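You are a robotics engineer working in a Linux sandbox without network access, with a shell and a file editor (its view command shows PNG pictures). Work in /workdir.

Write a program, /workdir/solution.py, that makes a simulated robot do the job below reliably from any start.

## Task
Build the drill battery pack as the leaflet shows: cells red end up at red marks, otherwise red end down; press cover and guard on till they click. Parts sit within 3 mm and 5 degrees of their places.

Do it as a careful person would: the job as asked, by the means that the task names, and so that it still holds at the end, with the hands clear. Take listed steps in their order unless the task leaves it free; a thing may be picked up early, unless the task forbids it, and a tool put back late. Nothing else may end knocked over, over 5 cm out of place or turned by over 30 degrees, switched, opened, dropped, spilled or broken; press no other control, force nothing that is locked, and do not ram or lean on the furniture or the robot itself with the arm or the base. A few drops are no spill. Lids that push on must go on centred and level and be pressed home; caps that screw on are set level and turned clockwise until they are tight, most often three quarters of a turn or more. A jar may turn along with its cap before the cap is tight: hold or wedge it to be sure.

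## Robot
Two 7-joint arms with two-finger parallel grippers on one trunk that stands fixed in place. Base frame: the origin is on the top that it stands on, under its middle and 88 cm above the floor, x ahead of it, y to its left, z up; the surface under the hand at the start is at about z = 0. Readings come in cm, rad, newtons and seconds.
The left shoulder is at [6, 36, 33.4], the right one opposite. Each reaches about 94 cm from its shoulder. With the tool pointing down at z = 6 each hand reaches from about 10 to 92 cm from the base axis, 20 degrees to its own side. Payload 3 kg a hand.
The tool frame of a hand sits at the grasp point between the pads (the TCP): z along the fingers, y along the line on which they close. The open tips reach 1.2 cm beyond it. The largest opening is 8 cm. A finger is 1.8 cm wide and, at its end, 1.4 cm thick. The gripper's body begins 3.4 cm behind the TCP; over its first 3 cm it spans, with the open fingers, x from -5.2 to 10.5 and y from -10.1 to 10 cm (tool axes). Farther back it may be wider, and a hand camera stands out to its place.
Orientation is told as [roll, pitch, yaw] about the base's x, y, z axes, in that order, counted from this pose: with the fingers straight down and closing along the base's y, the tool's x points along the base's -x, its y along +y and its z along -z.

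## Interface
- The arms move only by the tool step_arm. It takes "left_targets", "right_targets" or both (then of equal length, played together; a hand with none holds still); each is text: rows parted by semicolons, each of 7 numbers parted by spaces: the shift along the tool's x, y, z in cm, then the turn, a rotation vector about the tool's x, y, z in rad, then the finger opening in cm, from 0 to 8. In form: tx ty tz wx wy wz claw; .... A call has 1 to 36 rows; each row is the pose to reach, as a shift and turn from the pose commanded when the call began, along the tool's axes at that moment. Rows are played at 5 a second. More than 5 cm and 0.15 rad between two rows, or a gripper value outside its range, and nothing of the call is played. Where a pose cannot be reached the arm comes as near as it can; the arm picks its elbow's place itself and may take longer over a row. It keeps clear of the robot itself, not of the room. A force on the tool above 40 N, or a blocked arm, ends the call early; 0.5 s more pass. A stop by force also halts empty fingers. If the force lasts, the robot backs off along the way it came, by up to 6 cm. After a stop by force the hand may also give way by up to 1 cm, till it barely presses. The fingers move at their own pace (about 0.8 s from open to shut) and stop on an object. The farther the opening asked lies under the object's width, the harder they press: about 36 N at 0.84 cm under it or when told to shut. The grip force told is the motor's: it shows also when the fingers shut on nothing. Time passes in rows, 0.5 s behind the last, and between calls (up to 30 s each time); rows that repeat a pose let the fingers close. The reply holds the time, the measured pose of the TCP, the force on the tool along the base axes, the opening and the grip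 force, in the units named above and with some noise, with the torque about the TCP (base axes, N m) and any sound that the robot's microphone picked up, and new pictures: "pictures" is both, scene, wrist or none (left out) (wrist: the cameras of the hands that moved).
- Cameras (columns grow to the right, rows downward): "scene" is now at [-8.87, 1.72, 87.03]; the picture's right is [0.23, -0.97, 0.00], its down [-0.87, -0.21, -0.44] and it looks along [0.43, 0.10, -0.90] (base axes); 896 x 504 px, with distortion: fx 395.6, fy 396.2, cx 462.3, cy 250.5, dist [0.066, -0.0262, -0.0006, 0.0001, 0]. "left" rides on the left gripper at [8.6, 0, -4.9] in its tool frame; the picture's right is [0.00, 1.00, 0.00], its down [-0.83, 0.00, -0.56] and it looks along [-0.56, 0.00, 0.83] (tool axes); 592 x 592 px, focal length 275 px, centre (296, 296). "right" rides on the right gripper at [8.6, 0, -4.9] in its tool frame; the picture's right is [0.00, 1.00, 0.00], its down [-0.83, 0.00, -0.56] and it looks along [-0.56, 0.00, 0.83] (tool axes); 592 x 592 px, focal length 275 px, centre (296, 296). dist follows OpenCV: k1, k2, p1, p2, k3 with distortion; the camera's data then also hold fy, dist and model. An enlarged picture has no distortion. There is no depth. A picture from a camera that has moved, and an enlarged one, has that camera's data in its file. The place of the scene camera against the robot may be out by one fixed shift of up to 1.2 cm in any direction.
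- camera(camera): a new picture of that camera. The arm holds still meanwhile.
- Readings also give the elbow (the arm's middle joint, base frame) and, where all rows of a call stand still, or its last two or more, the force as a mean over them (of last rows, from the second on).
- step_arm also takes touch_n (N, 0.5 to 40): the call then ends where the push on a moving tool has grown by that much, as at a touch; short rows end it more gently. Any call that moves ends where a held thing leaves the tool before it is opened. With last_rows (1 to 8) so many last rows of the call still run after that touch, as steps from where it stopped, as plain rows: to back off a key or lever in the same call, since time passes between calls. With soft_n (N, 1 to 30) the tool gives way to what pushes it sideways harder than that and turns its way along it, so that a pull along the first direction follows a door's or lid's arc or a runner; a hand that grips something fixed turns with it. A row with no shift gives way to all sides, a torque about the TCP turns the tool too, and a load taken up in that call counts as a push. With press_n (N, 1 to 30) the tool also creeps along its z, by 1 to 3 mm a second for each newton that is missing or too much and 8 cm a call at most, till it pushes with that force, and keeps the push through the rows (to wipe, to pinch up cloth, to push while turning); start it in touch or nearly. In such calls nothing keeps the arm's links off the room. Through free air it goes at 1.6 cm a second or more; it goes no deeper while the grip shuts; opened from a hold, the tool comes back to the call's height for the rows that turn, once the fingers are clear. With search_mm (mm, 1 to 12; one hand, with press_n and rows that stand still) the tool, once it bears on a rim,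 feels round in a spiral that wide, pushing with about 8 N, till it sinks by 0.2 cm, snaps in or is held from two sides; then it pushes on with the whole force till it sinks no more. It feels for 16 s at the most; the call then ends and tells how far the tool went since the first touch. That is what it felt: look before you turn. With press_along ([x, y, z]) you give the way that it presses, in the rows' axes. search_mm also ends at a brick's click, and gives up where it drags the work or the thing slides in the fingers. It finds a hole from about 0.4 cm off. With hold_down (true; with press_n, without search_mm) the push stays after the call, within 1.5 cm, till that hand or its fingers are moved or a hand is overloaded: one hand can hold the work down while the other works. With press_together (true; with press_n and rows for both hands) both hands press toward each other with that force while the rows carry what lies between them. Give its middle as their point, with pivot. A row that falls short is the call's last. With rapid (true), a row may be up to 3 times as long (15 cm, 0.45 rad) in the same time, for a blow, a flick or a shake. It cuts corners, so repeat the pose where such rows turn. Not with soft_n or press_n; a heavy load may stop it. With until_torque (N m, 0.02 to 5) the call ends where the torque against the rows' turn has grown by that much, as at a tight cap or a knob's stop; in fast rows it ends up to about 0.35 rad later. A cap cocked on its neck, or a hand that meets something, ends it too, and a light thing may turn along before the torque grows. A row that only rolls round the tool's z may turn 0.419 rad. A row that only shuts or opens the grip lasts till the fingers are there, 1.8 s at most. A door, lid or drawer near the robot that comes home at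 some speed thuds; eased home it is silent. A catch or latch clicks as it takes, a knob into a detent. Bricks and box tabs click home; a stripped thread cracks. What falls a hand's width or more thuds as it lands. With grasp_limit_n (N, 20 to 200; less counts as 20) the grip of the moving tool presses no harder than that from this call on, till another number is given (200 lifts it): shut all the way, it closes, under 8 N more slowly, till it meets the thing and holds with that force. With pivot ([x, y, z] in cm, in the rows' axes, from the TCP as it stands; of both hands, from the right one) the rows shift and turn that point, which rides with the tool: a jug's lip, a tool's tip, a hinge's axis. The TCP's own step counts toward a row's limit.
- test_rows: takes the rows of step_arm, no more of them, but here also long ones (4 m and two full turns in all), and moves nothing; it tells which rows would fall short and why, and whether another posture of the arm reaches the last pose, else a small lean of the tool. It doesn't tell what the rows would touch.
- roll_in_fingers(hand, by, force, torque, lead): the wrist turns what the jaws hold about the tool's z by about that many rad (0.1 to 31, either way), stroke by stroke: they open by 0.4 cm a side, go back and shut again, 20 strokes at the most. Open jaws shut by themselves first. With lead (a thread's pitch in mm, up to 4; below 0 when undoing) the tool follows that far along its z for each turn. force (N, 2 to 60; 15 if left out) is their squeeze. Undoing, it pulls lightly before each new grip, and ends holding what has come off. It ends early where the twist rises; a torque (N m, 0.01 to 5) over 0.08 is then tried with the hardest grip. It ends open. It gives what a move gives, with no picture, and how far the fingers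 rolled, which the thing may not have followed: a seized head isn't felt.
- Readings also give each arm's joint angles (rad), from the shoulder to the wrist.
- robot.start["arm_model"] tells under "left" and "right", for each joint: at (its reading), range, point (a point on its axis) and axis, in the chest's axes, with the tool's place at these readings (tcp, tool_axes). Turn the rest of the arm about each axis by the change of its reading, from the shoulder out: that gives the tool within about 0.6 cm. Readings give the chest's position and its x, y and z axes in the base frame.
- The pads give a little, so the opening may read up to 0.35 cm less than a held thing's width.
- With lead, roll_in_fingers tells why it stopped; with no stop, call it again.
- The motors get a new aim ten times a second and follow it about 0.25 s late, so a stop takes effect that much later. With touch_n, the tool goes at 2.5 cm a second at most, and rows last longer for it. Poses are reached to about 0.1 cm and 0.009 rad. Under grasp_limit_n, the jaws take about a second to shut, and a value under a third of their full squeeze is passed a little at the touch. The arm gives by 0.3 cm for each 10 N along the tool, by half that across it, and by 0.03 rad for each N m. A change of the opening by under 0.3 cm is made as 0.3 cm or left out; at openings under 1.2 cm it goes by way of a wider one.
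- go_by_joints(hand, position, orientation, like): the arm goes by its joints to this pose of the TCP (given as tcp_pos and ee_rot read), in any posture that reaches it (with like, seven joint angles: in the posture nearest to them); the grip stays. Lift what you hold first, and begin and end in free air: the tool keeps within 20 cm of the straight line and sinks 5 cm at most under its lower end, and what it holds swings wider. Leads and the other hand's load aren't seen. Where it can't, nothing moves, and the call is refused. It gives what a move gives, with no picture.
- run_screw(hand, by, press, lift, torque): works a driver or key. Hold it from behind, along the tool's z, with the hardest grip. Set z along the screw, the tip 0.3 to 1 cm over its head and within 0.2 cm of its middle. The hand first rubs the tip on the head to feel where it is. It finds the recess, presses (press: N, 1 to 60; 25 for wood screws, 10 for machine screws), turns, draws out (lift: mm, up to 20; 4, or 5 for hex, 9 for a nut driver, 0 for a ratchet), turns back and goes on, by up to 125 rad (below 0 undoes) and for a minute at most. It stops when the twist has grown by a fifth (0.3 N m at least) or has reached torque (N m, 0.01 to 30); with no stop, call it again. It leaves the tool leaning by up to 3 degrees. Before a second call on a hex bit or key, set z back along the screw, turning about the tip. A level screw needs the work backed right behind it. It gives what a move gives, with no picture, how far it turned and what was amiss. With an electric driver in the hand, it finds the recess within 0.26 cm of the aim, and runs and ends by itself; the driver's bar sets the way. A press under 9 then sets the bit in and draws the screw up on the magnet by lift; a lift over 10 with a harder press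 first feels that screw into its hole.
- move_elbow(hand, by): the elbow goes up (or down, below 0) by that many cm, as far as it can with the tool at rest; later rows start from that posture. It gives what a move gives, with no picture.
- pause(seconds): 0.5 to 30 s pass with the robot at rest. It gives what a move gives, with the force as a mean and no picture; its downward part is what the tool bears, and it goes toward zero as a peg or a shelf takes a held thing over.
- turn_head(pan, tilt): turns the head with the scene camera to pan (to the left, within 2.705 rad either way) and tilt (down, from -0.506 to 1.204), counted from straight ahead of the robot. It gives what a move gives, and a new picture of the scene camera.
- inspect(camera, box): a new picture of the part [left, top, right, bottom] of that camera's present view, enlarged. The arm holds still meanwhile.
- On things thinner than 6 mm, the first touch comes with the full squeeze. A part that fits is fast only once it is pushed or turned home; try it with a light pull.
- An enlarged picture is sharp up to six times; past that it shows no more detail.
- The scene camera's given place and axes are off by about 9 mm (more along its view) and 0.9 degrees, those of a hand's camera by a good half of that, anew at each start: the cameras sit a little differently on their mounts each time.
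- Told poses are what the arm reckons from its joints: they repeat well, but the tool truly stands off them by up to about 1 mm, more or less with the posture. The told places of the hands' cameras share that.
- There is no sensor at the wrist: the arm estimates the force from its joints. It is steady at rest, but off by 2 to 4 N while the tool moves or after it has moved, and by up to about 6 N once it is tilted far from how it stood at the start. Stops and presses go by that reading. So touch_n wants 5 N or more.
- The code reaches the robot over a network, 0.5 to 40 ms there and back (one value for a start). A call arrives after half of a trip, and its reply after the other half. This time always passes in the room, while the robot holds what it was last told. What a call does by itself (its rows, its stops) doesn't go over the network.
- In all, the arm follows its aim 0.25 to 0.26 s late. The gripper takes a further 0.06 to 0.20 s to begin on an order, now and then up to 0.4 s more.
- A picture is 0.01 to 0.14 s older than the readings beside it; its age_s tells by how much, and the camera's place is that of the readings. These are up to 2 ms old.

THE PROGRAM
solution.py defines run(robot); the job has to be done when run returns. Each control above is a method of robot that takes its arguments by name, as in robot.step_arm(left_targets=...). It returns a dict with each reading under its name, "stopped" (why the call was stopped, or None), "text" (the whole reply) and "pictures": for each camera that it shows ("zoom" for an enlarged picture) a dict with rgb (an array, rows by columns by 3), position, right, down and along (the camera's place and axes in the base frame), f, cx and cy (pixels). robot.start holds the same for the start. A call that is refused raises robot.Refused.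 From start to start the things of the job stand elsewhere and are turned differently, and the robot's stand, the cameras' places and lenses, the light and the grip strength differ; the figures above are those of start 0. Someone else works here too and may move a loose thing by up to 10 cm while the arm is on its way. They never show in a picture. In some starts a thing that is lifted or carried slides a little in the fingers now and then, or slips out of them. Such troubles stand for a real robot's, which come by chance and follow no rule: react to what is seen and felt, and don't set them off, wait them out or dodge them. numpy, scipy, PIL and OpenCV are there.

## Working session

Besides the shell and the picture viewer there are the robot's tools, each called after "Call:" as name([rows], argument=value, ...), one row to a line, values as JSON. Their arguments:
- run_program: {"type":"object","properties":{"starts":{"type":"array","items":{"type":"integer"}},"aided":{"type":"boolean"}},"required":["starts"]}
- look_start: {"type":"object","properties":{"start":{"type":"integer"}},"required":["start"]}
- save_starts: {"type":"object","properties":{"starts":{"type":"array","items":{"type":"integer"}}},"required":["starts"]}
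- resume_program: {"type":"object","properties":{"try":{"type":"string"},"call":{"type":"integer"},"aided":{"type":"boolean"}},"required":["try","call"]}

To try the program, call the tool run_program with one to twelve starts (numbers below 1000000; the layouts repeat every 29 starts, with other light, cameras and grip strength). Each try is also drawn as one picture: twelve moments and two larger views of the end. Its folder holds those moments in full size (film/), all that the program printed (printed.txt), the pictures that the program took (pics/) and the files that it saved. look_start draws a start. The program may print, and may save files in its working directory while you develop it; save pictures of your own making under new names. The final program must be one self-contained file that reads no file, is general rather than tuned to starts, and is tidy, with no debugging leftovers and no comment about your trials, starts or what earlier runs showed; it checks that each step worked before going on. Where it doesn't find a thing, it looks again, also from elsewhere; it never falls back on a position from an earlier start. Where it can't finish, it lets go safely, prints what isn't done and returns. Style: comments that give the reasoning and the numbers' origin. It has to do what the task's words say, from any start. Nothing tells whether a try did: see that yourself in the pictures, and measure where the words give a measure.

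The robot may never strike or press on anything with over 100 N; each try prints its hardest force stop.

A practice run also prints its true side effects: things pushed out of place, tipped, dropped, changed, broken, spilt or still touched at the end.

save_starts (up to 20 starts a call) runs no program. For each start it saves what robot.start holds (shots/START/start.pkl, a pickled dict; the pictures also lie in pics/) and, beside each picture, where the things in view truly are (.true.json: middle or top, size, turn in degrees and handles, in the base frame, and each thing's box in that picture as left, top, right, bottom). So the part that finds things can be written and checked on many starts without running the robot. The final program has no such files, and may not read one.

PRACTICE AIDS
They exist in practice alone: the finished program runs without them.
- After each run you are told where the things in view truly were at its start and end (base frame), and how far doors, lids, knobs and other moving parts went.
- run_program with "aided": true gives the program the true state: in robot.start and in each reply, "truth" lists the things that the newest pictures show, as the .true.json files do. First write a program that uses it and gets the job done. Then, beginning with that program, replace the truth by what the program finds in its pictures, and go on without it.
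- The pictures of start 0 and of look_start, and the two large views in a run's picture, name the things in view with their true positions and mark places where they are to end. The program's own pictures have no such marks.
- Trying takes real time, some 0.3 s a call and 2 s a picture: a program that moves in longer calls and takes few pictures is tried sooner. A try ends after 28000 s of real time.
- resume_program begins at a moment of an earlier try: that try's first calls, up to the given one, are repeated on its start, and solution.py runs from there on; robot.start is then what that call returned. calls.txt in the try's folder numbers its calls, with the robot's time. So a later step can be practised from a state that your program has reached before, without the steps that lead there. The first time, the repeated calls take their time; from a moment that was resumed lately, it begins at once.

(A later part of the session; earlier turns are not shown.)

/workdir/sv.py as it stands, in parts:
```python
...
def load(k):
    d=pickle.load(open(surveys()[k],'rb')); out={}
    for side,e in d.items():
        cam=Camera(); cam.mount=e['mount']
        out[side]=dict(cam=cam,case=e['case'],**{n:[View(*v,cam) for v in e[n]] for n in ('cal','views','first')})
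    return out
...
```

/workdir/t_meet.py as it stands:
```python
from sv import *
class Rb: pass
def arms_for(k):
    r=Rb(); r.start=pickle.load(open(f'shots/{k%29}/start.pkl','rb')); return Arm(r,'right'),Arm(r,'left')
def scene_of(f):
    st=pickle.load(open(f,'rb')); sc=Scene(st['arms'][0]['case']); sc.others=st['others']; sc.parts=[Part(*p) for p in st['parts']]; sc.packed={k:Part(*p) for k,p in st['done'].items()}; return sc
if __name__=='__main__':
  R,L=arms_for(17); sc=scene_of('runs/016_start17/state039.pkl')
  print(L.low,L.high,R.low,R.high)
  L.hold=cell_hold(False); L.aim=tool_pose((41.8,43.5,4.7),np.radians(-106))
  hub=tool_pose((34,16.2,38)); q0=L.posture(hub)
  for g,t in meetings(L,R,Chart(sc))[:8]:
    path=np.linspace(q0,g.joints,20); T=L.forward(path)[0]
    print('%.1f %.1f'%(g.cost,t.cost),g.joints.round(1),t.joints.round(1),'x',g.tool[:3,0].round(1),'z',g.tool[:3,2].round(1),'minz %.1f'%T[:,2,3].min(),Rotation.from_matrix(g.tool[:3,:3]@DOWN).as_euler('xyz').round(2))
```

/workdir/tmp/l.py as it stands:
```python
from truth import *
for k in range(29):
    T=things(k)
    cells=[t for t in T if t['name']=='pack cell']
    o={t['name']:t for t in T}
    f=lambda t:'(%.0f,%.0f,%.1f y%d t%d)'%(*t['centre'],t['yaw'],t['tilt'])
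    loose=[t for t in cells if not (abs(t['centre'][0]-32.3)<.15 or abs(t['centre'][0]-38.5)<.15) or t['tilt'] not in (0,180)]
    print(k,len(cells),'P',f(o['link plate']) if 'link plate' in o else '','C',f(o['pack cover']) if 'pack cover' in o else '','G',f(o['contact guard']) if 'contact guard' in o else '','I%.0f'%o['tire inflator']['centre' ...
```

```bash
cd /workdir && grep -h 'out of reach\|fall short' runs/0{16,17,19,2?}_*/log.txt | grep -v 'other arm' | cut -c1-260; python - <<'E'
import pickle,numpy as np
np.set_printoptions(precision=1,suppress=True,linewidth=200)
rows=pickle.load(open('/workdir/tmp/self.pkl','rb'))
for f,n,s,t,q0,q1,qo,T0,T1,To in rows:
    if t.startswith('step') and max(q0[3],q1[3])>2.85 and abs(T0-T1).max()>3: print(f[5:18],n,s,t,T0,T1,'r%.1f'%np.hypot(T1[0]-6,abs(T1[1]-(36 if s=='l' else -36))),q0,q1)
E
```

```text
  #228 341.4 step l [28.18 46.51 27.74] o3.65 F [0.3, 0.8, 0.6] q [ 0.6 -1.7 -0.9  3.  -1.1  1.7  1.2]  left hand out of reach, approached as far as the arm can: row 1 (row 1: joint 2, 4 at its end (1 is at the shoulder); short by 0.5 cm and 0.0 rad)
  #231 344.1 step l [28.11 46.5  27.77] o3.65 F [-0.9, 1.0, 0.3] q [ 0.6 -1.7 -0.9  3.  -1.1  1.7  1.2]  left hand out of reach, approached as far as the arm can: row 1 (row 1: joint 2, 4 at its end (1 is at the shoulder); short by 0.5 cm and 0.0 rad)
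  #6 12.2 step l [44.82 30.45  3.79] o8.00 F [0.5, -0.7, 1.1] q [ 0.4  0.5 -0.2  2.9 -0.  -0.6  0.2]  left hand out of reach, approached as far as the arm can: row 6 (row 6: joint 6 at its end (1 is at the shoulder); short by 0.8 cm and 0.0 rad)
  #11 20.5 step l [45.23 33.84  3.98] o8.00 F [1.8, -1.7, 2.8] q [ 0.2  0.4 -0.1  2.9  0.  -0.6  0.1]  left hand out of reach, approached as far as the arm can: row 5 (row 5: joint 6 at its end (1 is at the shoulder); short by 0.8 cm and 0.0 rad)
  #12 22.3 step l [45.25 35.03  3.71] o8.00 F [0.9, -2.9, 3.3] q [ 0.   0.4  0.   2.9  0.1 -0.6  0. ] {'touch_n': 8} left hand out of reach, approached as far as the arm can: row 6 (row 6: joint 6 at its end (1 is at the shoulder); short by 0.4 cm and 0.0 rad)
  #16 27.7 step l [45.21 38.7   4.07] o8.00 F [0.7, -0.1, 1.1] q [-0.2  0.4  0.1  2.9 -0.  -0.6 -0.1]  left hand out of reach, approached as far as the arm can: row 5 (row 5: joint 6 at its end (1 is at the shoulder); short by 1.0 cm and 0.0 rad)
  #17 29.4 step l [45.21 37.56  3.81] o8.00 F [1.0, 1.3, 0.6] q [-0.   0.4 -0.   2.9 -0.  -0.6  0. ] {'touch_n': 8} left hand out of reach, approached as far as the arm can: row 6 (row 6: joint 6 at its end (1 is at the shoulder); short by 0.4 cm and 0.0 rad)
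  #22 38.0 step l [45.08 26.05  3.34] o8.00 F [6.5, -3.6, 24.0] q [ 0.7  0.5 -0.4  2.8 -0.  -0.4  0.4] {'touch_n': 8} left hand out of reach, approached as far as the arm can: row 8 (row 8: joint 6 at its end (1 is at the shoulder); short by 0.3 cm and 0.017 r
  #263 test_rows right hand would fall short: row 2 (row 2: the arm would meet the robot's body; short by 3.6 cm and 0.0 rad; another posture of the arm reaches the last pose)
  #322 test_rows right hand would fall short: row 2 (row 2: joint 4 at its end (1 is at the shoulder); short by 3.6 cm and 0.0 rad; another posture of the arm reaches the last pose)
016_start17/l 174 l step [25.7 12.9 16. ] [25.7 12.8 11.1] r30.4 [ 0.  -0.6  1.   3.   0.9  0.7 -1.3] [-0.1 -0.4  1.3  3.   0.9  0.5 -1.3]
016_start17/l 175 l step [25.7 12.8 11.1] [25.7 12.8  5.1] r30.4 [-0.1 -0.4  1.3  3.   0.9  0.5 -1.3] [-1.2 -0.2  2.4  2.9  1.1  0.2 -1.5]
016_start17/l 177 l step [25.7 12.8  5.1] [25.6 12.8 16.1] r30.4 [-1.2 -0.2  2.4  2.9  1.1  0.2 -1.5] [ 0.1 -0.6  1.   3.   0.8  0.7 -1.2]
016_start17/l 178 l step [25.6 12.8 16.1] [25.8 12.8 22. ] r30.4 [ 0.1 -0.6  1.   3.   0.8  0.7 -1.2] [ 0.1 -0.8  0.9  2.9  0.7  1.  -1.2]
016_start17/l 232 l step [28.1 46.5 27.8] [28.2 46.5 40. ] r24.5 [ 0.6 -1.7 -0.9  3.  -1.1  1.7  1.2] [ 0.6 -1.5 -0.5  2.8 -0.7  1.7  1.1]
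016_start17/l 234 l step [28.  46.5 40. ] [28.  46.5 10.7] r24.4 [-0.2 -0.8  0.1  2.6 -0.4  1.7 -0.9] [-0.3 -0.1  0.1  2.9 -0.7  0.9 -0.4]
016_start17/l 237 l step [28.  46.5 10.7] [28.2 46.5  4.7] r24.6 [-0.3 -0.1  0.1  2.9 -0.7  0.9 -0.4] [-0.3  0.1  0.1  2.9 -0.9  0.7 -0.2]
016_start17/l 239 l step [28.2 46.5  4.7] [28.2 46.5 40. ] r24.6 [-0.3  0.2  0.1  2.9 -0.9  0.7 -0.2] [-0.2 -0.8  0.1  2.6 -0.4  1.7 -0.9]
019_start16/l 153 l step [25.7 13.  16. ] [25.7 13.  11.1] r30.3 [ 0.8 -0.3  0.2  2.9 -0.1  0.8 -0.5] [ 0.7 -0.1  0.2  2.9 -0.2  0.6 -0.5]
019_start16/l 155 l step [25.7 13.  11.1] [25.7 12.9  6.8] r30.3 [ 0.7 -0.1  0.2  2.9 -0.2  0.6 -0.5] [ 0.7  0.   0.2  2.9 -0.4  0.5 -0.3]
019_start16/l 158 l step [25.8 12.9  5. ] [25.8 12.8 16. ] r30.5 [ 0.7  0.1  0.2  2.8 -0.5  0.4 -0.3] [ 0.7 -0.3  0.2  2.9 -0.1  0.8 -0.5]
019_start16/l 179 l step [37.3  1.2 29.1] [34.2  7.4 27.9] r40.2 [ 1.4 -0.2 -0.7  2.9  2.6  1.3 -3. ] [ 1.5 -0.6 -1.2  3.   2.4  1.1 -3.2]
019_start16/l 190 l step [30.3 49.4 29.9] [30.3 49.4  9.8] r27.8 [-0.2 -0.6  0.   2.7 -0.5  1.4 -0.8] [-0.2 -0.  -0.   2.9 -0.8  0.8 -0.4]
019_start16/l 193 l step [30.3 49.4  9.8] [30.3 49.5  3.9] r27.8 [-0.2 -0.  -0.   2.9 -0.8  0.8 -0.4] [-0.2  0.2 -0.1  2.8 -0.9  0.7 -0.2]
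019_start16/l 195 l step [30.3 49.5  3.9] [30.3 49.4 16. ] r27.7 [-0.2  0.2 -0.1  2.8 -0.9  0.7 -0.2] [-0.2 -0.3 -0.   2.9 -0.7  1.  -0.5]
019_start16/l 220 l step [27.8 10.5 13.1] [27.8 10.4  8.1] r33.6 [ 0.7 -0.2  0.2  2.9  0.1  0.4  0.8] [ 0.6  0.   0.2  2.9 -0.   0.2  0.9]
019_start16/l 222 l step [27.8 10.4  8.1] [27.8 10.4 16. ] r33.6 [ 0.6  0.   0.2  2.9 -0.   0.2  0.9] [ 0.7 -0.3  0.2  2.9  0.1  0.5  0.8]
019_start16/l 243 r step [23.2  0.3 16. ] [23.2  0.4  8.6] r40.2 [ 1.3 -0.1 -0.1  2.9  0.2  0.2 -0.4] [ 1.4  0.2 -0.1  2.7  1.2  0.  -1.3]
019_start16/l 248 r step [23.2  0.3  2.6] [23.2  0.3 16. ] r40.2 [ 1.4  0.4 -0.1  2.5  2.   0.  -2. ] [ 1.3 -0.1 -0.2  2.9  0.2  0.2 -0.5]
020_start0/lo 142 l step [38.5 44.8 22. ] [38.6 44.8 10.6] r33.7 [-0.  -0.5 -0.2  2.9 -0.5  0.8 -1.4] [-0.2 -0.1 -0.1  2.9 -0.8  0.3 -1.1]
020_start0/lo 145 l step [38.6 44.8 10.6] [38.5 44.8  4.7] r33.7 [-0.2 -0.1 -0.1  2.9 -0.8  0.3 -1.1] [-0.2  0.2 -0.2  2.8 -1.2  0.2 -0.7]
020_start0/lo 147 l step [38.5 44.8  4.7] [38.5 44.8 16.1] r33.6 [-0.2  0.2 -0.2  2.8 -1.2  0.2 -0.7] [-0.1 -0.3 -0.1  2.9 -0.6  0.5 -1.3]
020_start0/lo 149 l step [25.7 13.  16. ] [25.8 12.9 11.1] r30.4 [ 0.8 -0.3  0.2  2.9 -0.1  0.8 -0.5] [ 0.7 -0.1  0.2  2.9 -0.2  0.6 -0.4]
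020_start0/lo 151 l step [25.8 12.9 11.1] [25.8 12.9  6.8] r30.4 [ 0.7 -0.1  0.2  2.9 -0.2  0.6 -0.4] [ 0.7  0.1  0.2  2.9 -0.4  0.5 -0.3]
020_start0/lo 154 l step [25.9 13.2  5.1] [25.8 13.2 15.9] r30.2 [ 0.7  0.1  0.2  2.9 -0.5  0.4 -0.3] [ 0.7 -0.3  0.2  2.9 -0.1  0.8 -0.6]
020_start0/lo 277 l step [31.5 49.3 22. ] [31.5 49.3  7.7] r28.7 [-1.3 -1.3  1.1  3.   1.   1.1  0.4] [-1.6 -1.   1.8  2.9  1.6  0.8  0.2]
020_start0/lo 280 l step [31.5 49.3  7.7] [31.5 49.3  1.8] r28.8 [-1.6 -1.   1.8  2.9  1.6  0.8  0.2] [-1.8 -1.1  2.1  2.8  1.9  0.7  0.1]
020_start0/lo 282 l step [31.5 49.3  1.8] [31.4 49.3 21.9] r28.7 [-1.8 -1.1  2.1  2.8  1.9  0.7  0.1] [-1.3 -1.2  1.1  3.   1.   1.1  0.4]
020_start0/lo 303 r step [20.6 -6.2 16.1] [20.6 -6.3  9.4] r33.1 [ 1.3 -0.3 -0.2  3.  -0.3  0.5  0.1] [ 1.2 -0.  -0.2  2.9 -0.4  0.2  0.2]
020_start0/lo 306 r step [20.6 -6.3  9.4] [20.7 -6.1  3.4] r33.3 [ 1.2 -0.  -0.2  2.9 -0.4  0.2  0.2] [ 1.3  0.2 -0.3  2.9 -0.5  0.   0.3]
020_start0/lo 308 r step [20.7 -6.1  3.4] [20.7 -6.1 16. ] r33.3 [ 1.3  0.2 -0.3  2.9 -0.5  0.   0.3] [ 1.3 -0.3 -0.2  2.9 -0.3  0.5  0.1]
020_start2/lo 189 l step [28.9 45.4 16. ] [29.  45.4 10.8] r24.8 [-0.2 -0.3  0.   2.9 -0.4  1.1 -0.4] [-0.2 -0.1  0.   2.9 -0.5  0.9 -0.3]
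020_start2/lo 192 l step [29.  45.4 10.8] [29.  45.4  4.8] r24.9 [-0.2 -0.1  0.   2.9 -0.5  0.9 -0.3] [-0.2  0.2  0.   2.8 -0.6  0.8 -0.2]
020_start2/lo 198 r step [34.  -8.4 40. ] [34.  -6.5 32. ] r40.7 [ 0.4 -0.6 -0.1  2.9  1.8  1.3 -2.3] [ 0.4 -0.4 -0.1  2.9  1.9  1.3 -2.6]
020_start2/lo 200 r step [34.  -6.5 32. ] [34.1 -1.5 31.8] r44.5 [ 0.4 -0.4 -0.1  2.9  1.9  1.3 -2.6] [ 0.5 -0.3  0.   2.8  2.   1.3 -2.6]
023_start18/l 5 l step [44. 33. 16.] [44.7 30.5 10. ] r39.1 [ 0.1 -0.2  0.   2.8 -0.   0.5  0.1] [ 1.2  0.3 -1.1  2.9 -0.6 -0.4  0.8]
023_start18/l 6 l stepB [44.7 30.5 10. ] [44.8 30.4  3.8] r39.2 [ 1.2  0.3 -1.1  2.9 -0.6 -0.4  0.8] [ 0.4  0.5 -0.2  2.9 -0.  -0.6  0.2]
023_start18/l 9 l step [44.7 29.2  3.4] [44.7 29.2  9.8] r39.3 [ 0.5  0.5 -0.2  2.9  0.  -0.6  0.3] [ 0.6  0.2 -0.3  2.9  0.2 -0.4  0.1]
023_start18/l 10 l step [44.7 29.2  9.8] [45.1 33.9 10. ] r39.2 [ 0.6  0.2 -0.3  2.9  0.2 -0.4  0.1] [ 0.4  0.2 -0.4  3.  -0.1 -0.4  0.2]
023_start18/l 11 l stepB [45.1 33.9 10. ] [45.2 33.8  4. ] r39.3 [ 0.4  0.2 -0.4  3.  -0.1 -0.4  0.2] [ 0.2  0.4 -0.1  2.9  0.  -0.6  0.1]
023_start18/l 14 l step [45.3 34.   3.7] [45.2 34.1 10. ] r39.3 [ 0.1  0.4  0.   2.9  0.1 -0.6  0. ] [ 0.1  0.2  0.   2.9  0.1 -0.4 -0. ]
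023_start18/l 15 l step [45.2 34.1 10. ] [45.  38.7 10. ] r39.1 [ 0.1  0.2  0.   2.9  0.1 -0.4 -0. ] [-0.1  0.2 -0.   3.  -0.1 -0.4  0. ]
023_start18/l 16 l stepB [45.  38.7 10. ] [45.2 38.7  4.1] r39.3 [-0.1  0.2 -0.   3.  -0.1 -0.4  0. ] [-0.2  0.4  0.1  2.9 -0.  -0.6 -0.1]
023_start18/l 19 l step [45.2 38.5  3.8] [45.2 38.6 10. ] r39.3 [-0.   0.4 -0.1  2.9 -0.1 -0.6  0. ] [-0.1  0.2 -0.1  2.9 -0.1 -0.4  0. ]
023_start18/l 20 l step [45.2 38.6 10. ] [45.  24.5 10.1] r40.7 [-0.1  0.2 -0.1  2.9 -0.1 -0.4  0. ] [ 0.5  0.2 -0.   2.9  0.7 -0.3 -0.1]
023_start18/l 21 l step [45.  24.5 10.1] [45.  24.4  3.2] r40.7 [ 0.5  0.2 -0.   2.9  0.7 -0.3 -0.1] [ 0.4  0.4  0.1  2.8  0.4 -0.4  0. ]
023_start18/l 24 l step [45.1 25.   3.3] [44.5 25.   9.3] r40.1 [ 0.7  0.5 -0.4  2.8 -0.  -0.4  0.5] [ 0.9  0.2 -0.5  2.9  0.2 -0.4  0.3]
023_start18/l 25 l step [44.5 25.   9.3] [45.4 34.4  9.9] r39.5 [ 0.9  0.2 -0.5  2.9  0.2 -0.4  0.3] [ 0.4  0.2 -0.5  2.9 -0.4 -0.3  0.3]
023_start18/l 26 l step [45.4 34.4  9.9] [45.4 34.5  3.2] r39.4 [ 0.4  0.2 -0.5  2.9 -0.4 -0.3  0.3] [ 0.4  0.5 -0.4  2.8 -0.4 -0.5  0.3]
023_start18/l 31 l step [45.4 34.4  3.4] [45.4 34.4  9.8] r39.4 [ 0.4  0.5 -0.4  2.8 -0.4 -0.5  0.3] [ 0.4  0.2 -0.4  2.9 -0.4 -0.3  0.3]
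023_start18/l 38 l step [45.4 33.1  3.5] [45.3 33.   8.5] r39.4 [ 0.2  0.5 -0.3  2.8 -0.5 -0.6  0.1] [ 0.1  0.2 -0.2  2.9 -0.7 -0.4  0.2]
023_start18/l 40 l step [46.3 32.7 10.1] [46.3 32.6  2. ] r40.4 [ 0.4  0.2 -0.3  2.9 -0.1 -0.3  0.2] [ 0.3  0.5 -0.2  2.8 -0.2 -0.5  0.3]
023_start18/l 45 l step [46.3 32.6  2. ] [46.3 32.6 10.1] r40.4 [ 0.3  0.5 -0.2  2.8 -0.2 -0.5  0.3] [ 0.4  0.2 -0.3  2.9 -0.1 -0.3  0.2]
023_start18/l 47 l step [46.8 32.3 10. ] [46.8 32.2  2.1] r41.0 [ 0.1  0.2 -0.2  2.9 -0.5 -0.3  0.2] [ 0.2  0.5 -0.2  2.8 -0.3 -0.5  0.1]
023_start18/l 52 l step [46.8 32.1  2.1] [46.9 32.3 10. ] r41.1 [ 0.2  0.5 -0.2  2.8 -0.4 -0.5  0.2] [ 0.1  0.2 -0.2  2.9 -0.5 -0.3  0.2]
025_start113/ 52 l step [34.   6.4 32. ] [34.   2.1 32. ] r44.0 [ 0.7 -0.4 -0.3  2.9  1.8  1.2 -2.6] [ 0.8 -0.4 -0.3  2.8  1.9  1.1 -2.6]
025_start89/l 52 l step [34.   6.4 32. ] [34.   1.8 31.9] r44.2 [ 0.7 -0.4 -0.4  2.9  1.8  1.2 -2.6] [ 0.8 -0.3 -0.3  2.8  2.   1.2 -2.6]
026_start118/ 115 l step [29.8 10.3 16. ] [29.9 10.4 10.8] r35.0 [ 1.  -0.3 -0.2  2.9 -0.1  0.5 -0.7] [ 1.1 -0.1 -0.3  2.9 -0.1  0.3 -0.7]
026_start118/ 117 l step [29.9 10.4 10.8] [29.8 10.2  6.6] r35.1 [ 1.1 -0.1 -0.3  2.9 -0.1  0.3 -0.7] [ 1.1  0.1 -0.2  2.9  0.1  0.2 -0.8]
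026_start118/ 120 l step [29.6 10.3  4.9] [29.6 10.3 16. ] r34.9 [ 1.   0.2 -0.1  2.9  0.1  0.1 -0.8] [ 1.1 -0.3 -0.3  2.9 -0.2  0.5 -0.6]
026_start118/ 227 l step [25.7 10.4 16. ] [25.8 10.4 10.8] r32.4 [ 1.1 -0.3 -0.3  3.  -0.2  0.5 -0.5] [ 1.2 -0.1 -0.3  3.  -0.1  0.3 -0.6]
026_start118/ 229 l step [25.8 10.4 10.8] [25.7 10.3  5.1] r32.4 [ 1.2 -0.1 -0.3  3.  -0.1  0.3 -0.6] [ 1.1  0.1 -0.1  2.9  0.2  0.1 -0.8]
026_start118/ 231 l step [25.7 10.3  5.1] [25.7 10.4 16.1] r32.3 [ 1.1  0.1 -0.1  2.9  0.2  0.1 -0.8] [ 1.1 -0.3 -0.3  3.  -0.2  0.5 -0.5]
026_start118/ 232 l step [25.7 10.4 16.1] [25.6 10.4 30. ] r32.2 [ 1.1 -0.3 -0.3  3.  -0.2  0.5 -0.5] [ 1.1 -0.7 -0.2  2.8 -0.1  1.  -0.5]
026_start118/ 261 r step [19.8 -9.8 22.1] [19.7 -9.8  9.3] r29.5 [ 1.9 -1.  -1.   2.9 -0.9  1.1 -3.3] [ 2.1 -0.3 -1.3  3.  -0.8  0.3 -3.3]
026_start118/ 264 r step [19.7 -9.8  9.3] [19.7 -9.9 30. ] r29.5 [ 2.1 -0.3 -1.3  3.  -0.8  0.3 -3.3] [ 1.8 -1.  -0.7  2.8 -0.6  1.3 -3.4]
026_start118/ 320 r step [19.6 -9.9 22.1] [ 19.6 -10.    9.3] r29.4 [ 1.1 -0.7 -0.1  3.  -0.1  0.8  0.8] [ 1.7 -0.2 -0.8  3.  -0.4  0.2  1.1]
026_start118/ 323 r step [ 19.6 -10.    9.3] [ 19.6 -10.   30. ] r29.4 [ 1.7 -0.2 -0.8  3.  -0.4  0.2  1.1] [ 1.6 -0.9 -0.5  2.8 -0.4  1.2  1.2]
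026_start119/ 169 l step [38.   1.6 30. ] [36.7  8.4 31.3] r41.3 [ 0.4 -0.3  0.2  2.8  2.1  1.  -3.4] [ 0.4 -0.5  0.1  2.9  1.9  1.1 -3.3]
026_start119/ 212 l step [27.8 10.5 13.1] [27.8 10.4  8.1] r33.6 [ 0.7 -0.2  0.2  2.9  0.1  0.4  0.8] [ 0.6  0.   0.2  2.9 -0.   0.2  0.9]
026_start119/ 214 l step [27.8 10.5  8.1] [27.7 10.5 16. ] r33.5 [ 0.6  0.   0.2  2.9 -0.   0.2  0.9] [ 0.7 -0.3  0.2  2.9  0.2  0.5  0.8]
026_start136/ 147 l step [37.3 49.  22. ] [37.2 49.   9.6] r33.8 [-0.4 -0.5 -0.   2.9 -0.   0.8 -0.6] [-0.3 -0.  -0.1  2.9 -0.   0.3 -0.7]
026_start136/ 150 l step [37.2 49.   9.6] [37.2 49.1  3.5] r33.8 [-0.3 -0.  -0.1  2.9 -0.   0.3 -0.7] [-0.4  0.2 -0.   2.9  0.1  0.  -0.7]
026_start136/ 152 l step [37.2 49.1  3.5] [37.2 49.  16. ] r33.8 [-0.4  0.2 -0.   2.9  0.1  0.  -0.7] [-0.3 -0.3 -0.1  2.9 -0.   0.5 -0.6]
026_start136/ 154 l step [25.7 12.9 16. ] [25.8 13.  10.9] r30.3 [ 0.  -0.6  1.   3.   0.9  0.8 -1.3] [-0.1 -0.4  1.3  3.   0.9  0.5 -1.3]
026_start136/ 156 l step [25.8 13.  10.9] [25.8 12.9  4.8] r30.4 [-0.1 -0.4  1.3  3.   0.9  0.5 -1.3] [-1.2 -0.3  2.4  2.9  1.1  0.2 -1.5]
026_start136/ 158 l step [25.8 12.9  4.8] [25.7 12.9 15.9] r30.4 [-1.2 -0.3  2.4  2.9  1.1  0.2 -1.5] [ 0.1 -0.6  1.   3.   0.8  0.7 -1.3]
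026_start136/ 159 l step [25.7 12.9 15.9] [25.8 12.9 30. ] r30.4 [ 0.1 -0.6  1.   3.   0.8  0.7 -1.3] [ 0.1 -1.   0.7  2.8  0.6  1.3 -1.2]
```

```bash
cd /workdir && grep -h -B3 'left the tool' runs/*/log.txt | cut -c1-150 | grep '#' ; python tmp/l.py | cut -c1-220 | head -32; cat t_plan.py; ls tmp/st
```

```text
  #117 171.2 step r [28.26 34.02  4.69] o3.65 F [1.2, -1.1, 2.0] q [ 0.6  1.3  1.1  1.3 -1.2  1.2  0.1] {'touch_n': 8} 
  #118 172.5 step r [28.27 34.02  4.71] o2.15 F [1.9, -0.8, 2.4] q [ 0.6  1.3  1.1  1.3 -1.2  1.2  0.1]  
  #119 173.9 step r [28.27 34.   18.96] o0.00 F [2.1, 0.7, -0.8] q [ 0.5  1.2  1.3  1.3 -1.1  1.4  0.1]  stopped in row 4 (right hand): the held thing
  #34 57.7 step l [45.23 32.96  2.01] o2.11 F [1.3, 0.6, 5.7] q [ 0.2  0.5 -0.3  2.8 -0.5 -0.6  0.1]  
  #35 58.9 step l [45.21 32.94  4.95] o0.00 F [1.2, -0.3, 0.1] q [ 0.1  0.4 -0.3  2.8 -0.6 -0.5  0.1]  stopped in row 5 (left hand): the held thing le
  #88 137.2 step r [32.23 34.31  4.43] o3.57 F [2.3, -1.1, 1.2] q [ 1.   1.   0.3  1.2 -0.3  0.9 -0.2] {'touch_n': 8} 
  #89 138.6 step r [32.23 34.31  4.44] o2.17 F [2.4, -1.0, 1.4] q [ 1.   1.   0.3  1.2 -0.3  0.9 -0.2]  
  #90 139.9 step r [32.24 34.34 16.04] o0.00 F [0.4, 0.0, 0.4] q [ 1.   0.9  0.3  1.3 -0.3  1.1 -0.2]  stopped in row 3 (right hand): the held thing l
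  #286 534.3 step r [44.91 14.89  2.61] o7.98 F [-0.7, -1.8, -0.1] q [ 1.3  0.8 -0.3  1.9 -0.5  0.5  1.9] {'touch_n': 8} 
  #287 535.6 step r [44.91 14.89  2.6 ] o4.38 F [-0.7, -1.7, -0.1] q [ 1.3  0.8 -0.3  1.9 -0.5  0.5  1.9]  
  #288 536.8 step r [44.89 14.87 13.28] o0.00 F [-0.3, -0.4, -1.4] q [ 1.3  0.5 -0.3  1.9 -0.5  0.7  1.8]  stopped in row 3 (right hand): the held thi
0 10 P (18,-5,3.0 y-19 t5) C (40,-9,4.5 y-94 t0) G (42,5,1.7 y141 t0) I10 (32,51,1.1 y177 t90) (47,39,1.1 y91 t90) (43,17,3.1 y23 t0)
1 10 P (21,-15,3.2 y59 t0) C (39,-18,4.5 y-95 t0) G (21,29,1.7 y-88 t0) I5 (44,44,2.2 y-126 t0) (43,37,3.1 y66 t0) (41,16,3.1 y-123 t0)
2 10 P (22,-9,3.2 y-164 t0) C (37,-9,4.5 y-90 t0) G (24,41,1.7 y108 t0)  (29,45,3.1 y-98 t0) (47,46,1.1 y90 t90) (43,38,3.1 y-40 t0) (46,15,1.1 y89 t90)
3 10 P (23,-16,3.2 y88 t0) C (38,-6,4.5 y83 t0) G (44,14,1.3 y-65 t15)  (36,20,3.1 y-80 t0)
4 10 P (22,-11,3.2 y17 t0) C (37,-9,4.5 y-90 t0) G (35,18,1.7 y53 t0)  (29,35,3.1 y-135 t0) (29,28,3.1 y154 t0) (44,37,2.2 y171 t0) (37,13,3.1 y-93 t0)
5 10 P (23,-11,3.2 y-169 t0) C (37,-9,4.5 y-90 t0) G (45,45,1.2 y-77 t21) I10 (28,44,3.1 y72 t0) (43,40,3.1 y-98 t0) (41,17,3.1 y-155 t0)
6 10 P (20,-7,3.1 y87 t13) C (40,-11,4.5 y88 t0) G (43,21,1.7 y87 t0)  (29,46,3.1 y121 t0) (42,46,3.1 y-89 t0) (38,17,3.1 y5 t0)
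7 10 P (20,-15,3.1 y158 t6) C (39,-18,4.5 y92 t0) G (24,17,1.7 y2 t0)  (46,20,1.1 y93 t90)
8 10 P (22,-16,3.2 y140 t0) C (37,-14,4.5 y-90 t0) G (28,-4,1.7 y-178 t0)  (29,46,1.1 y1 t90) (28,26,3.1 y23 t0) (39,44,2.2 y-10 t0) (47,37,1.1 y-90 t90) (37,13,3.1 y35 t0)
9 10 P (20,-11,3.2 y-122 t8) C (37,-9,4.5 y-90 t0) G (44,39,1.3 y-91 t27) I10 (38,52,1.1 y176 t90) (35,19,3.1 y-26 t0)
10 10 P (24,-12,3.2 y10 t0) C (40,-22,4.5 y96 t0) G (42,-8,1.7 y-86 t0)  (31,42,1.1 y-1 t90) (29,23,3.1 y93 t0) (29,18,3.1 y67 t0) (42,36,3.1 y53 t0) (42,31,3.1 y-115 t0) (46,14,1.1 y90 t90)
11 10 P (24,-12,3.2 y-107 t0) C (37,-13,4.5 y98 t0) G (36,1,1.7 y-9 t0)  (34,47,1.1 y-3 t90) (29,30,3.1 y-122 t0) (36,12,3.1 y-56 t0)
12 10 P (20,-7,3.2 y-25 t0) C (37,-9,4.5 y-90 t0) G (36,19,1.7 y-110 t0) I10 (29,34,3.1 y-150 t0) (46,41,1.1 y-90 t90) (42,16,3.1 y-66 t0)
13 10 P (24,-12,3.2 y136 t0) C (37,-9,4.5 y-90 t0) G (43,17,1.7 y-65 t0) I10 (30,51,1.1 y0 t90) (37,52,1.1 y-1 t90) (44,41,2.2 y-47 t0)
14 10 P (19,-11,3.0 y-26 t5) C (37,-9,4.5 y-90 t0) G (20,30,1.6 y32 t24) I10 (29,49,2.2 y60 t0) (29,34,3.1 y131 t0) (36,49,2.2 y-100 t0) (46,42,1.1 y88 t90) (40,18,3.1 y-55 t0)
15 10 P (22,-8,3.2 y114 t0) C (36,-11,4.5 y-87 t0) G (23,28,1.7 y-75 t0)  (29,44,3.1 y1 t0) (46,42,1.1 y-91 t90) (36,14,3.1 y178 t0)
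16 10 P (22,-16,3.2 y126 t0) C (37,-9,4.5 y-90 t0) G (23,0,1.7 y170 t0)  (30,49,2.2 y-75 t0) (40,16,3.1 y126 t0)
17 10 P (23,-8,3.2 y167 t0) C (37,-9,4.5 y-90 t0) G (37,6,1.7 y156 t0) I10 (28,46,3.1 y10 t0) (28,34,3.1 y33 t0) (29,30,3.1 y169 t0) (42,44,3.1 y-122 t0) (44,39,2.2 y143 t0) (36,16,3.1 y-68 t0)
18 10 P (24,-13,3.2 y54 t0) C (37,-14,4.5 y-90 t0) G (22,32,1.7 y-159 t0) I5 (29,40,3.1 y-148 t0) (29,28,3.1 y-17 t0) (42,40,3.1 y170 t0) (46,33,1.1 y90 t90) (41,11,3.1 y42 t0)
19 10 P (22,-12,3.2 y119 t0) C (38,-5,4.5 y93 t0) G (22,37,1.7 y123 t0) I10 (37,52,1.1 y-178 t90) (44,39,2.2 y74 t0) (35,17,3.1 y-108 t0)
20 10 P (22,-10,3.2 y-34 t0) C (37,-9,4.5 y-90 t0) G (44,15,1.3 y-33 t15) I10 (29,36,3.1 y129 t0) (37,49,2.2 y109 t0) (46,41,1.1 y91 t90) (46,24,1.1 y-90 t90)
21 10 P (26,-9,3.2 y-90 t0) C (37,-9,4.5 y-90 t0) G (36,13,1.7 y-75 t0) I10 (29,46,3.1 y-27 t0) (28,26,3.1 y-114 t0) (37,49,2.2 y-168 t0)
22 10 P (24,-4,3.2 y33 t0) C (37,-9,4.5 y-90 t0) G (43,9,1.7 y60 t0)  (36,49,2.2 y142 t0) (35,17,3.1 y157 t0)
23 10 P (20,-11,3.1 y-140 t6) C (39,-6,4.5 y-78 t0) G (41,14,1.7 y110 t0)  (30,49,2.2 y-66 t0) (28,31,3.1 y84 t0) (36,49,2.2 y-134 t0) (44,21,2.2 y-39 t0)
24 10 P (22,-16,3.2 y-167 t0) C (39,-19,4.5 y103 t0) G (36,2,1.7 y140 t0)  (38,39,2.2 y-8 t0) (44,29,2.2 y-170 t0) (43,14,3.1 y-155 t0)
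25 10 P (21,-11,3.2 y-132 t7) C (37,-9,4.5 y-90 t0) G (36,9,1.7 y-61 t0) I10 (37,49,2.2 y-85 t0)
26 10 P (22,-7,3.2 y-153 t0) C (37,-17,4.5 y101 t0) G (24,26,1.7 y68 t0) I10 (43,45,3.1 y-131 t0) (44,36,2.2 y-136 t0) (45,15,1.1 y-86 t90)
27 10 P (19,-8,3.0 y-43 t6) C (37,-9,4.5 y-90 t0) G (19,28,1.2 y86 t21) I10 (42,40,3.1 y-135 t0) (40,17,3.1 y3 t0)
28 10 P (19,-11,3.0 y33 t5) C (37,-9,4.5 y-90 t0) G (20,31,1.5 y29 t23) I10 (40,21,3.1 y-53 t0)
# offline planning of the whole job from a state pkl (uses Job.do with stubs)
from t_meet import *
exec(open('/workdir/src/f_job.py').read())
def desc(s):
    z=s.tool[:3,2]; return '%s c%.1f tilt%.2f yaw%.0f%s'%(s.arm.side[0].upper(),s.cost,np.arccos(np.clip(-z[2],-1,1)),np.degrees(np.arctan2(-s.tool[1,0],-s.tool[0,0])),'' if s.hold.gap==WIDE else ' gap%.1f'%s.hold.gap)
def plan_all(k,sc,thr=4):
    r=Rb(); r.start=pickle.load(open(f'shots/{k%29}/start.pkl','rb')); job=Job(r); job.scene=sc; arms=job.arms
    job.red_up={(c,r):(c%2==0)==(r<0) for r in (1,-1) for c in range(-2,3)}; t0=time.time(); txt=[]; T=[t0]; cur={}
    def dt(): T.append(time.time()); return T[-1]-T[-2]
    def fetch(route):
        cost,part,pick,place=route; extra=''; d=dt()
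        if pick.arm is not place.arm:
            pick.arm.hold=pick.hold; m=meetings(pick.arm,place.arm,Chart(sc)); extra=' meet %d %.1f'%(len(m),m[0][0].cost+m[0][1].cost if m else -1)
        if cost-2.5*bool(extra)>thr or 'meet 0' in extra: txt.append('   %.1f %s (%.0f,%.0f%s) %s -> %s%s [%.0fs]'%(cost,part.kind,*part.frame[:2,3],'' if part.upright else ' lying',desc(pick),desc(place),extra,d))
        part.frame=place.tool@place.hold.frame; place.arm.aim=place.tool; cur['p']=part; dt(); return place.arm
    def fit_in(arm,step): sc.parts.remove(cur['p']); sc.packed[step]=cur['p']
    def aside(arm,spots): txt.append('     aside at %s'%cur['p'].frame[:3,3].round(1))
    def shove(part,stand,way): txt.append('   SHOVE %s %s by %s %s tcp %s [%.0fs]'%(part.kind,part.frame[:3,3].round(1),way.round(2),desc(stand),(stand.tool[:3,3].round(1),stand.tool[:3,1].round(2)),dt())); part.frame=shift(*way)@part.frame
    job.fetch,job.fit_in,job.set_aside,job.shove=fetch,fit_in,aside,shove
    for step in job.steps_left():
        try: job.do(step)
        except Trouble as e: txt.append('   FAIL %s %s'%(step,e))
    print(k%29,'%.0fs'%(time.time()-t0)); print('\n'.join(txt),flush=True)
if __name__=='__main__':
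    for f in sys.argv[1:]:
        if f.isdigit(): f=f'tmp/st/start{f}/state.pkl'
        sc=scene_of(f); k=int(f.split('start')[1].split('/')[0])
        plan_all(k,sc)
start0
start2
start30
start32
start34
start35
start36
start37
start38
start39
start40
start42
start43
start48
start49
start51
start52
start55
start56
start57
start60
start84
```

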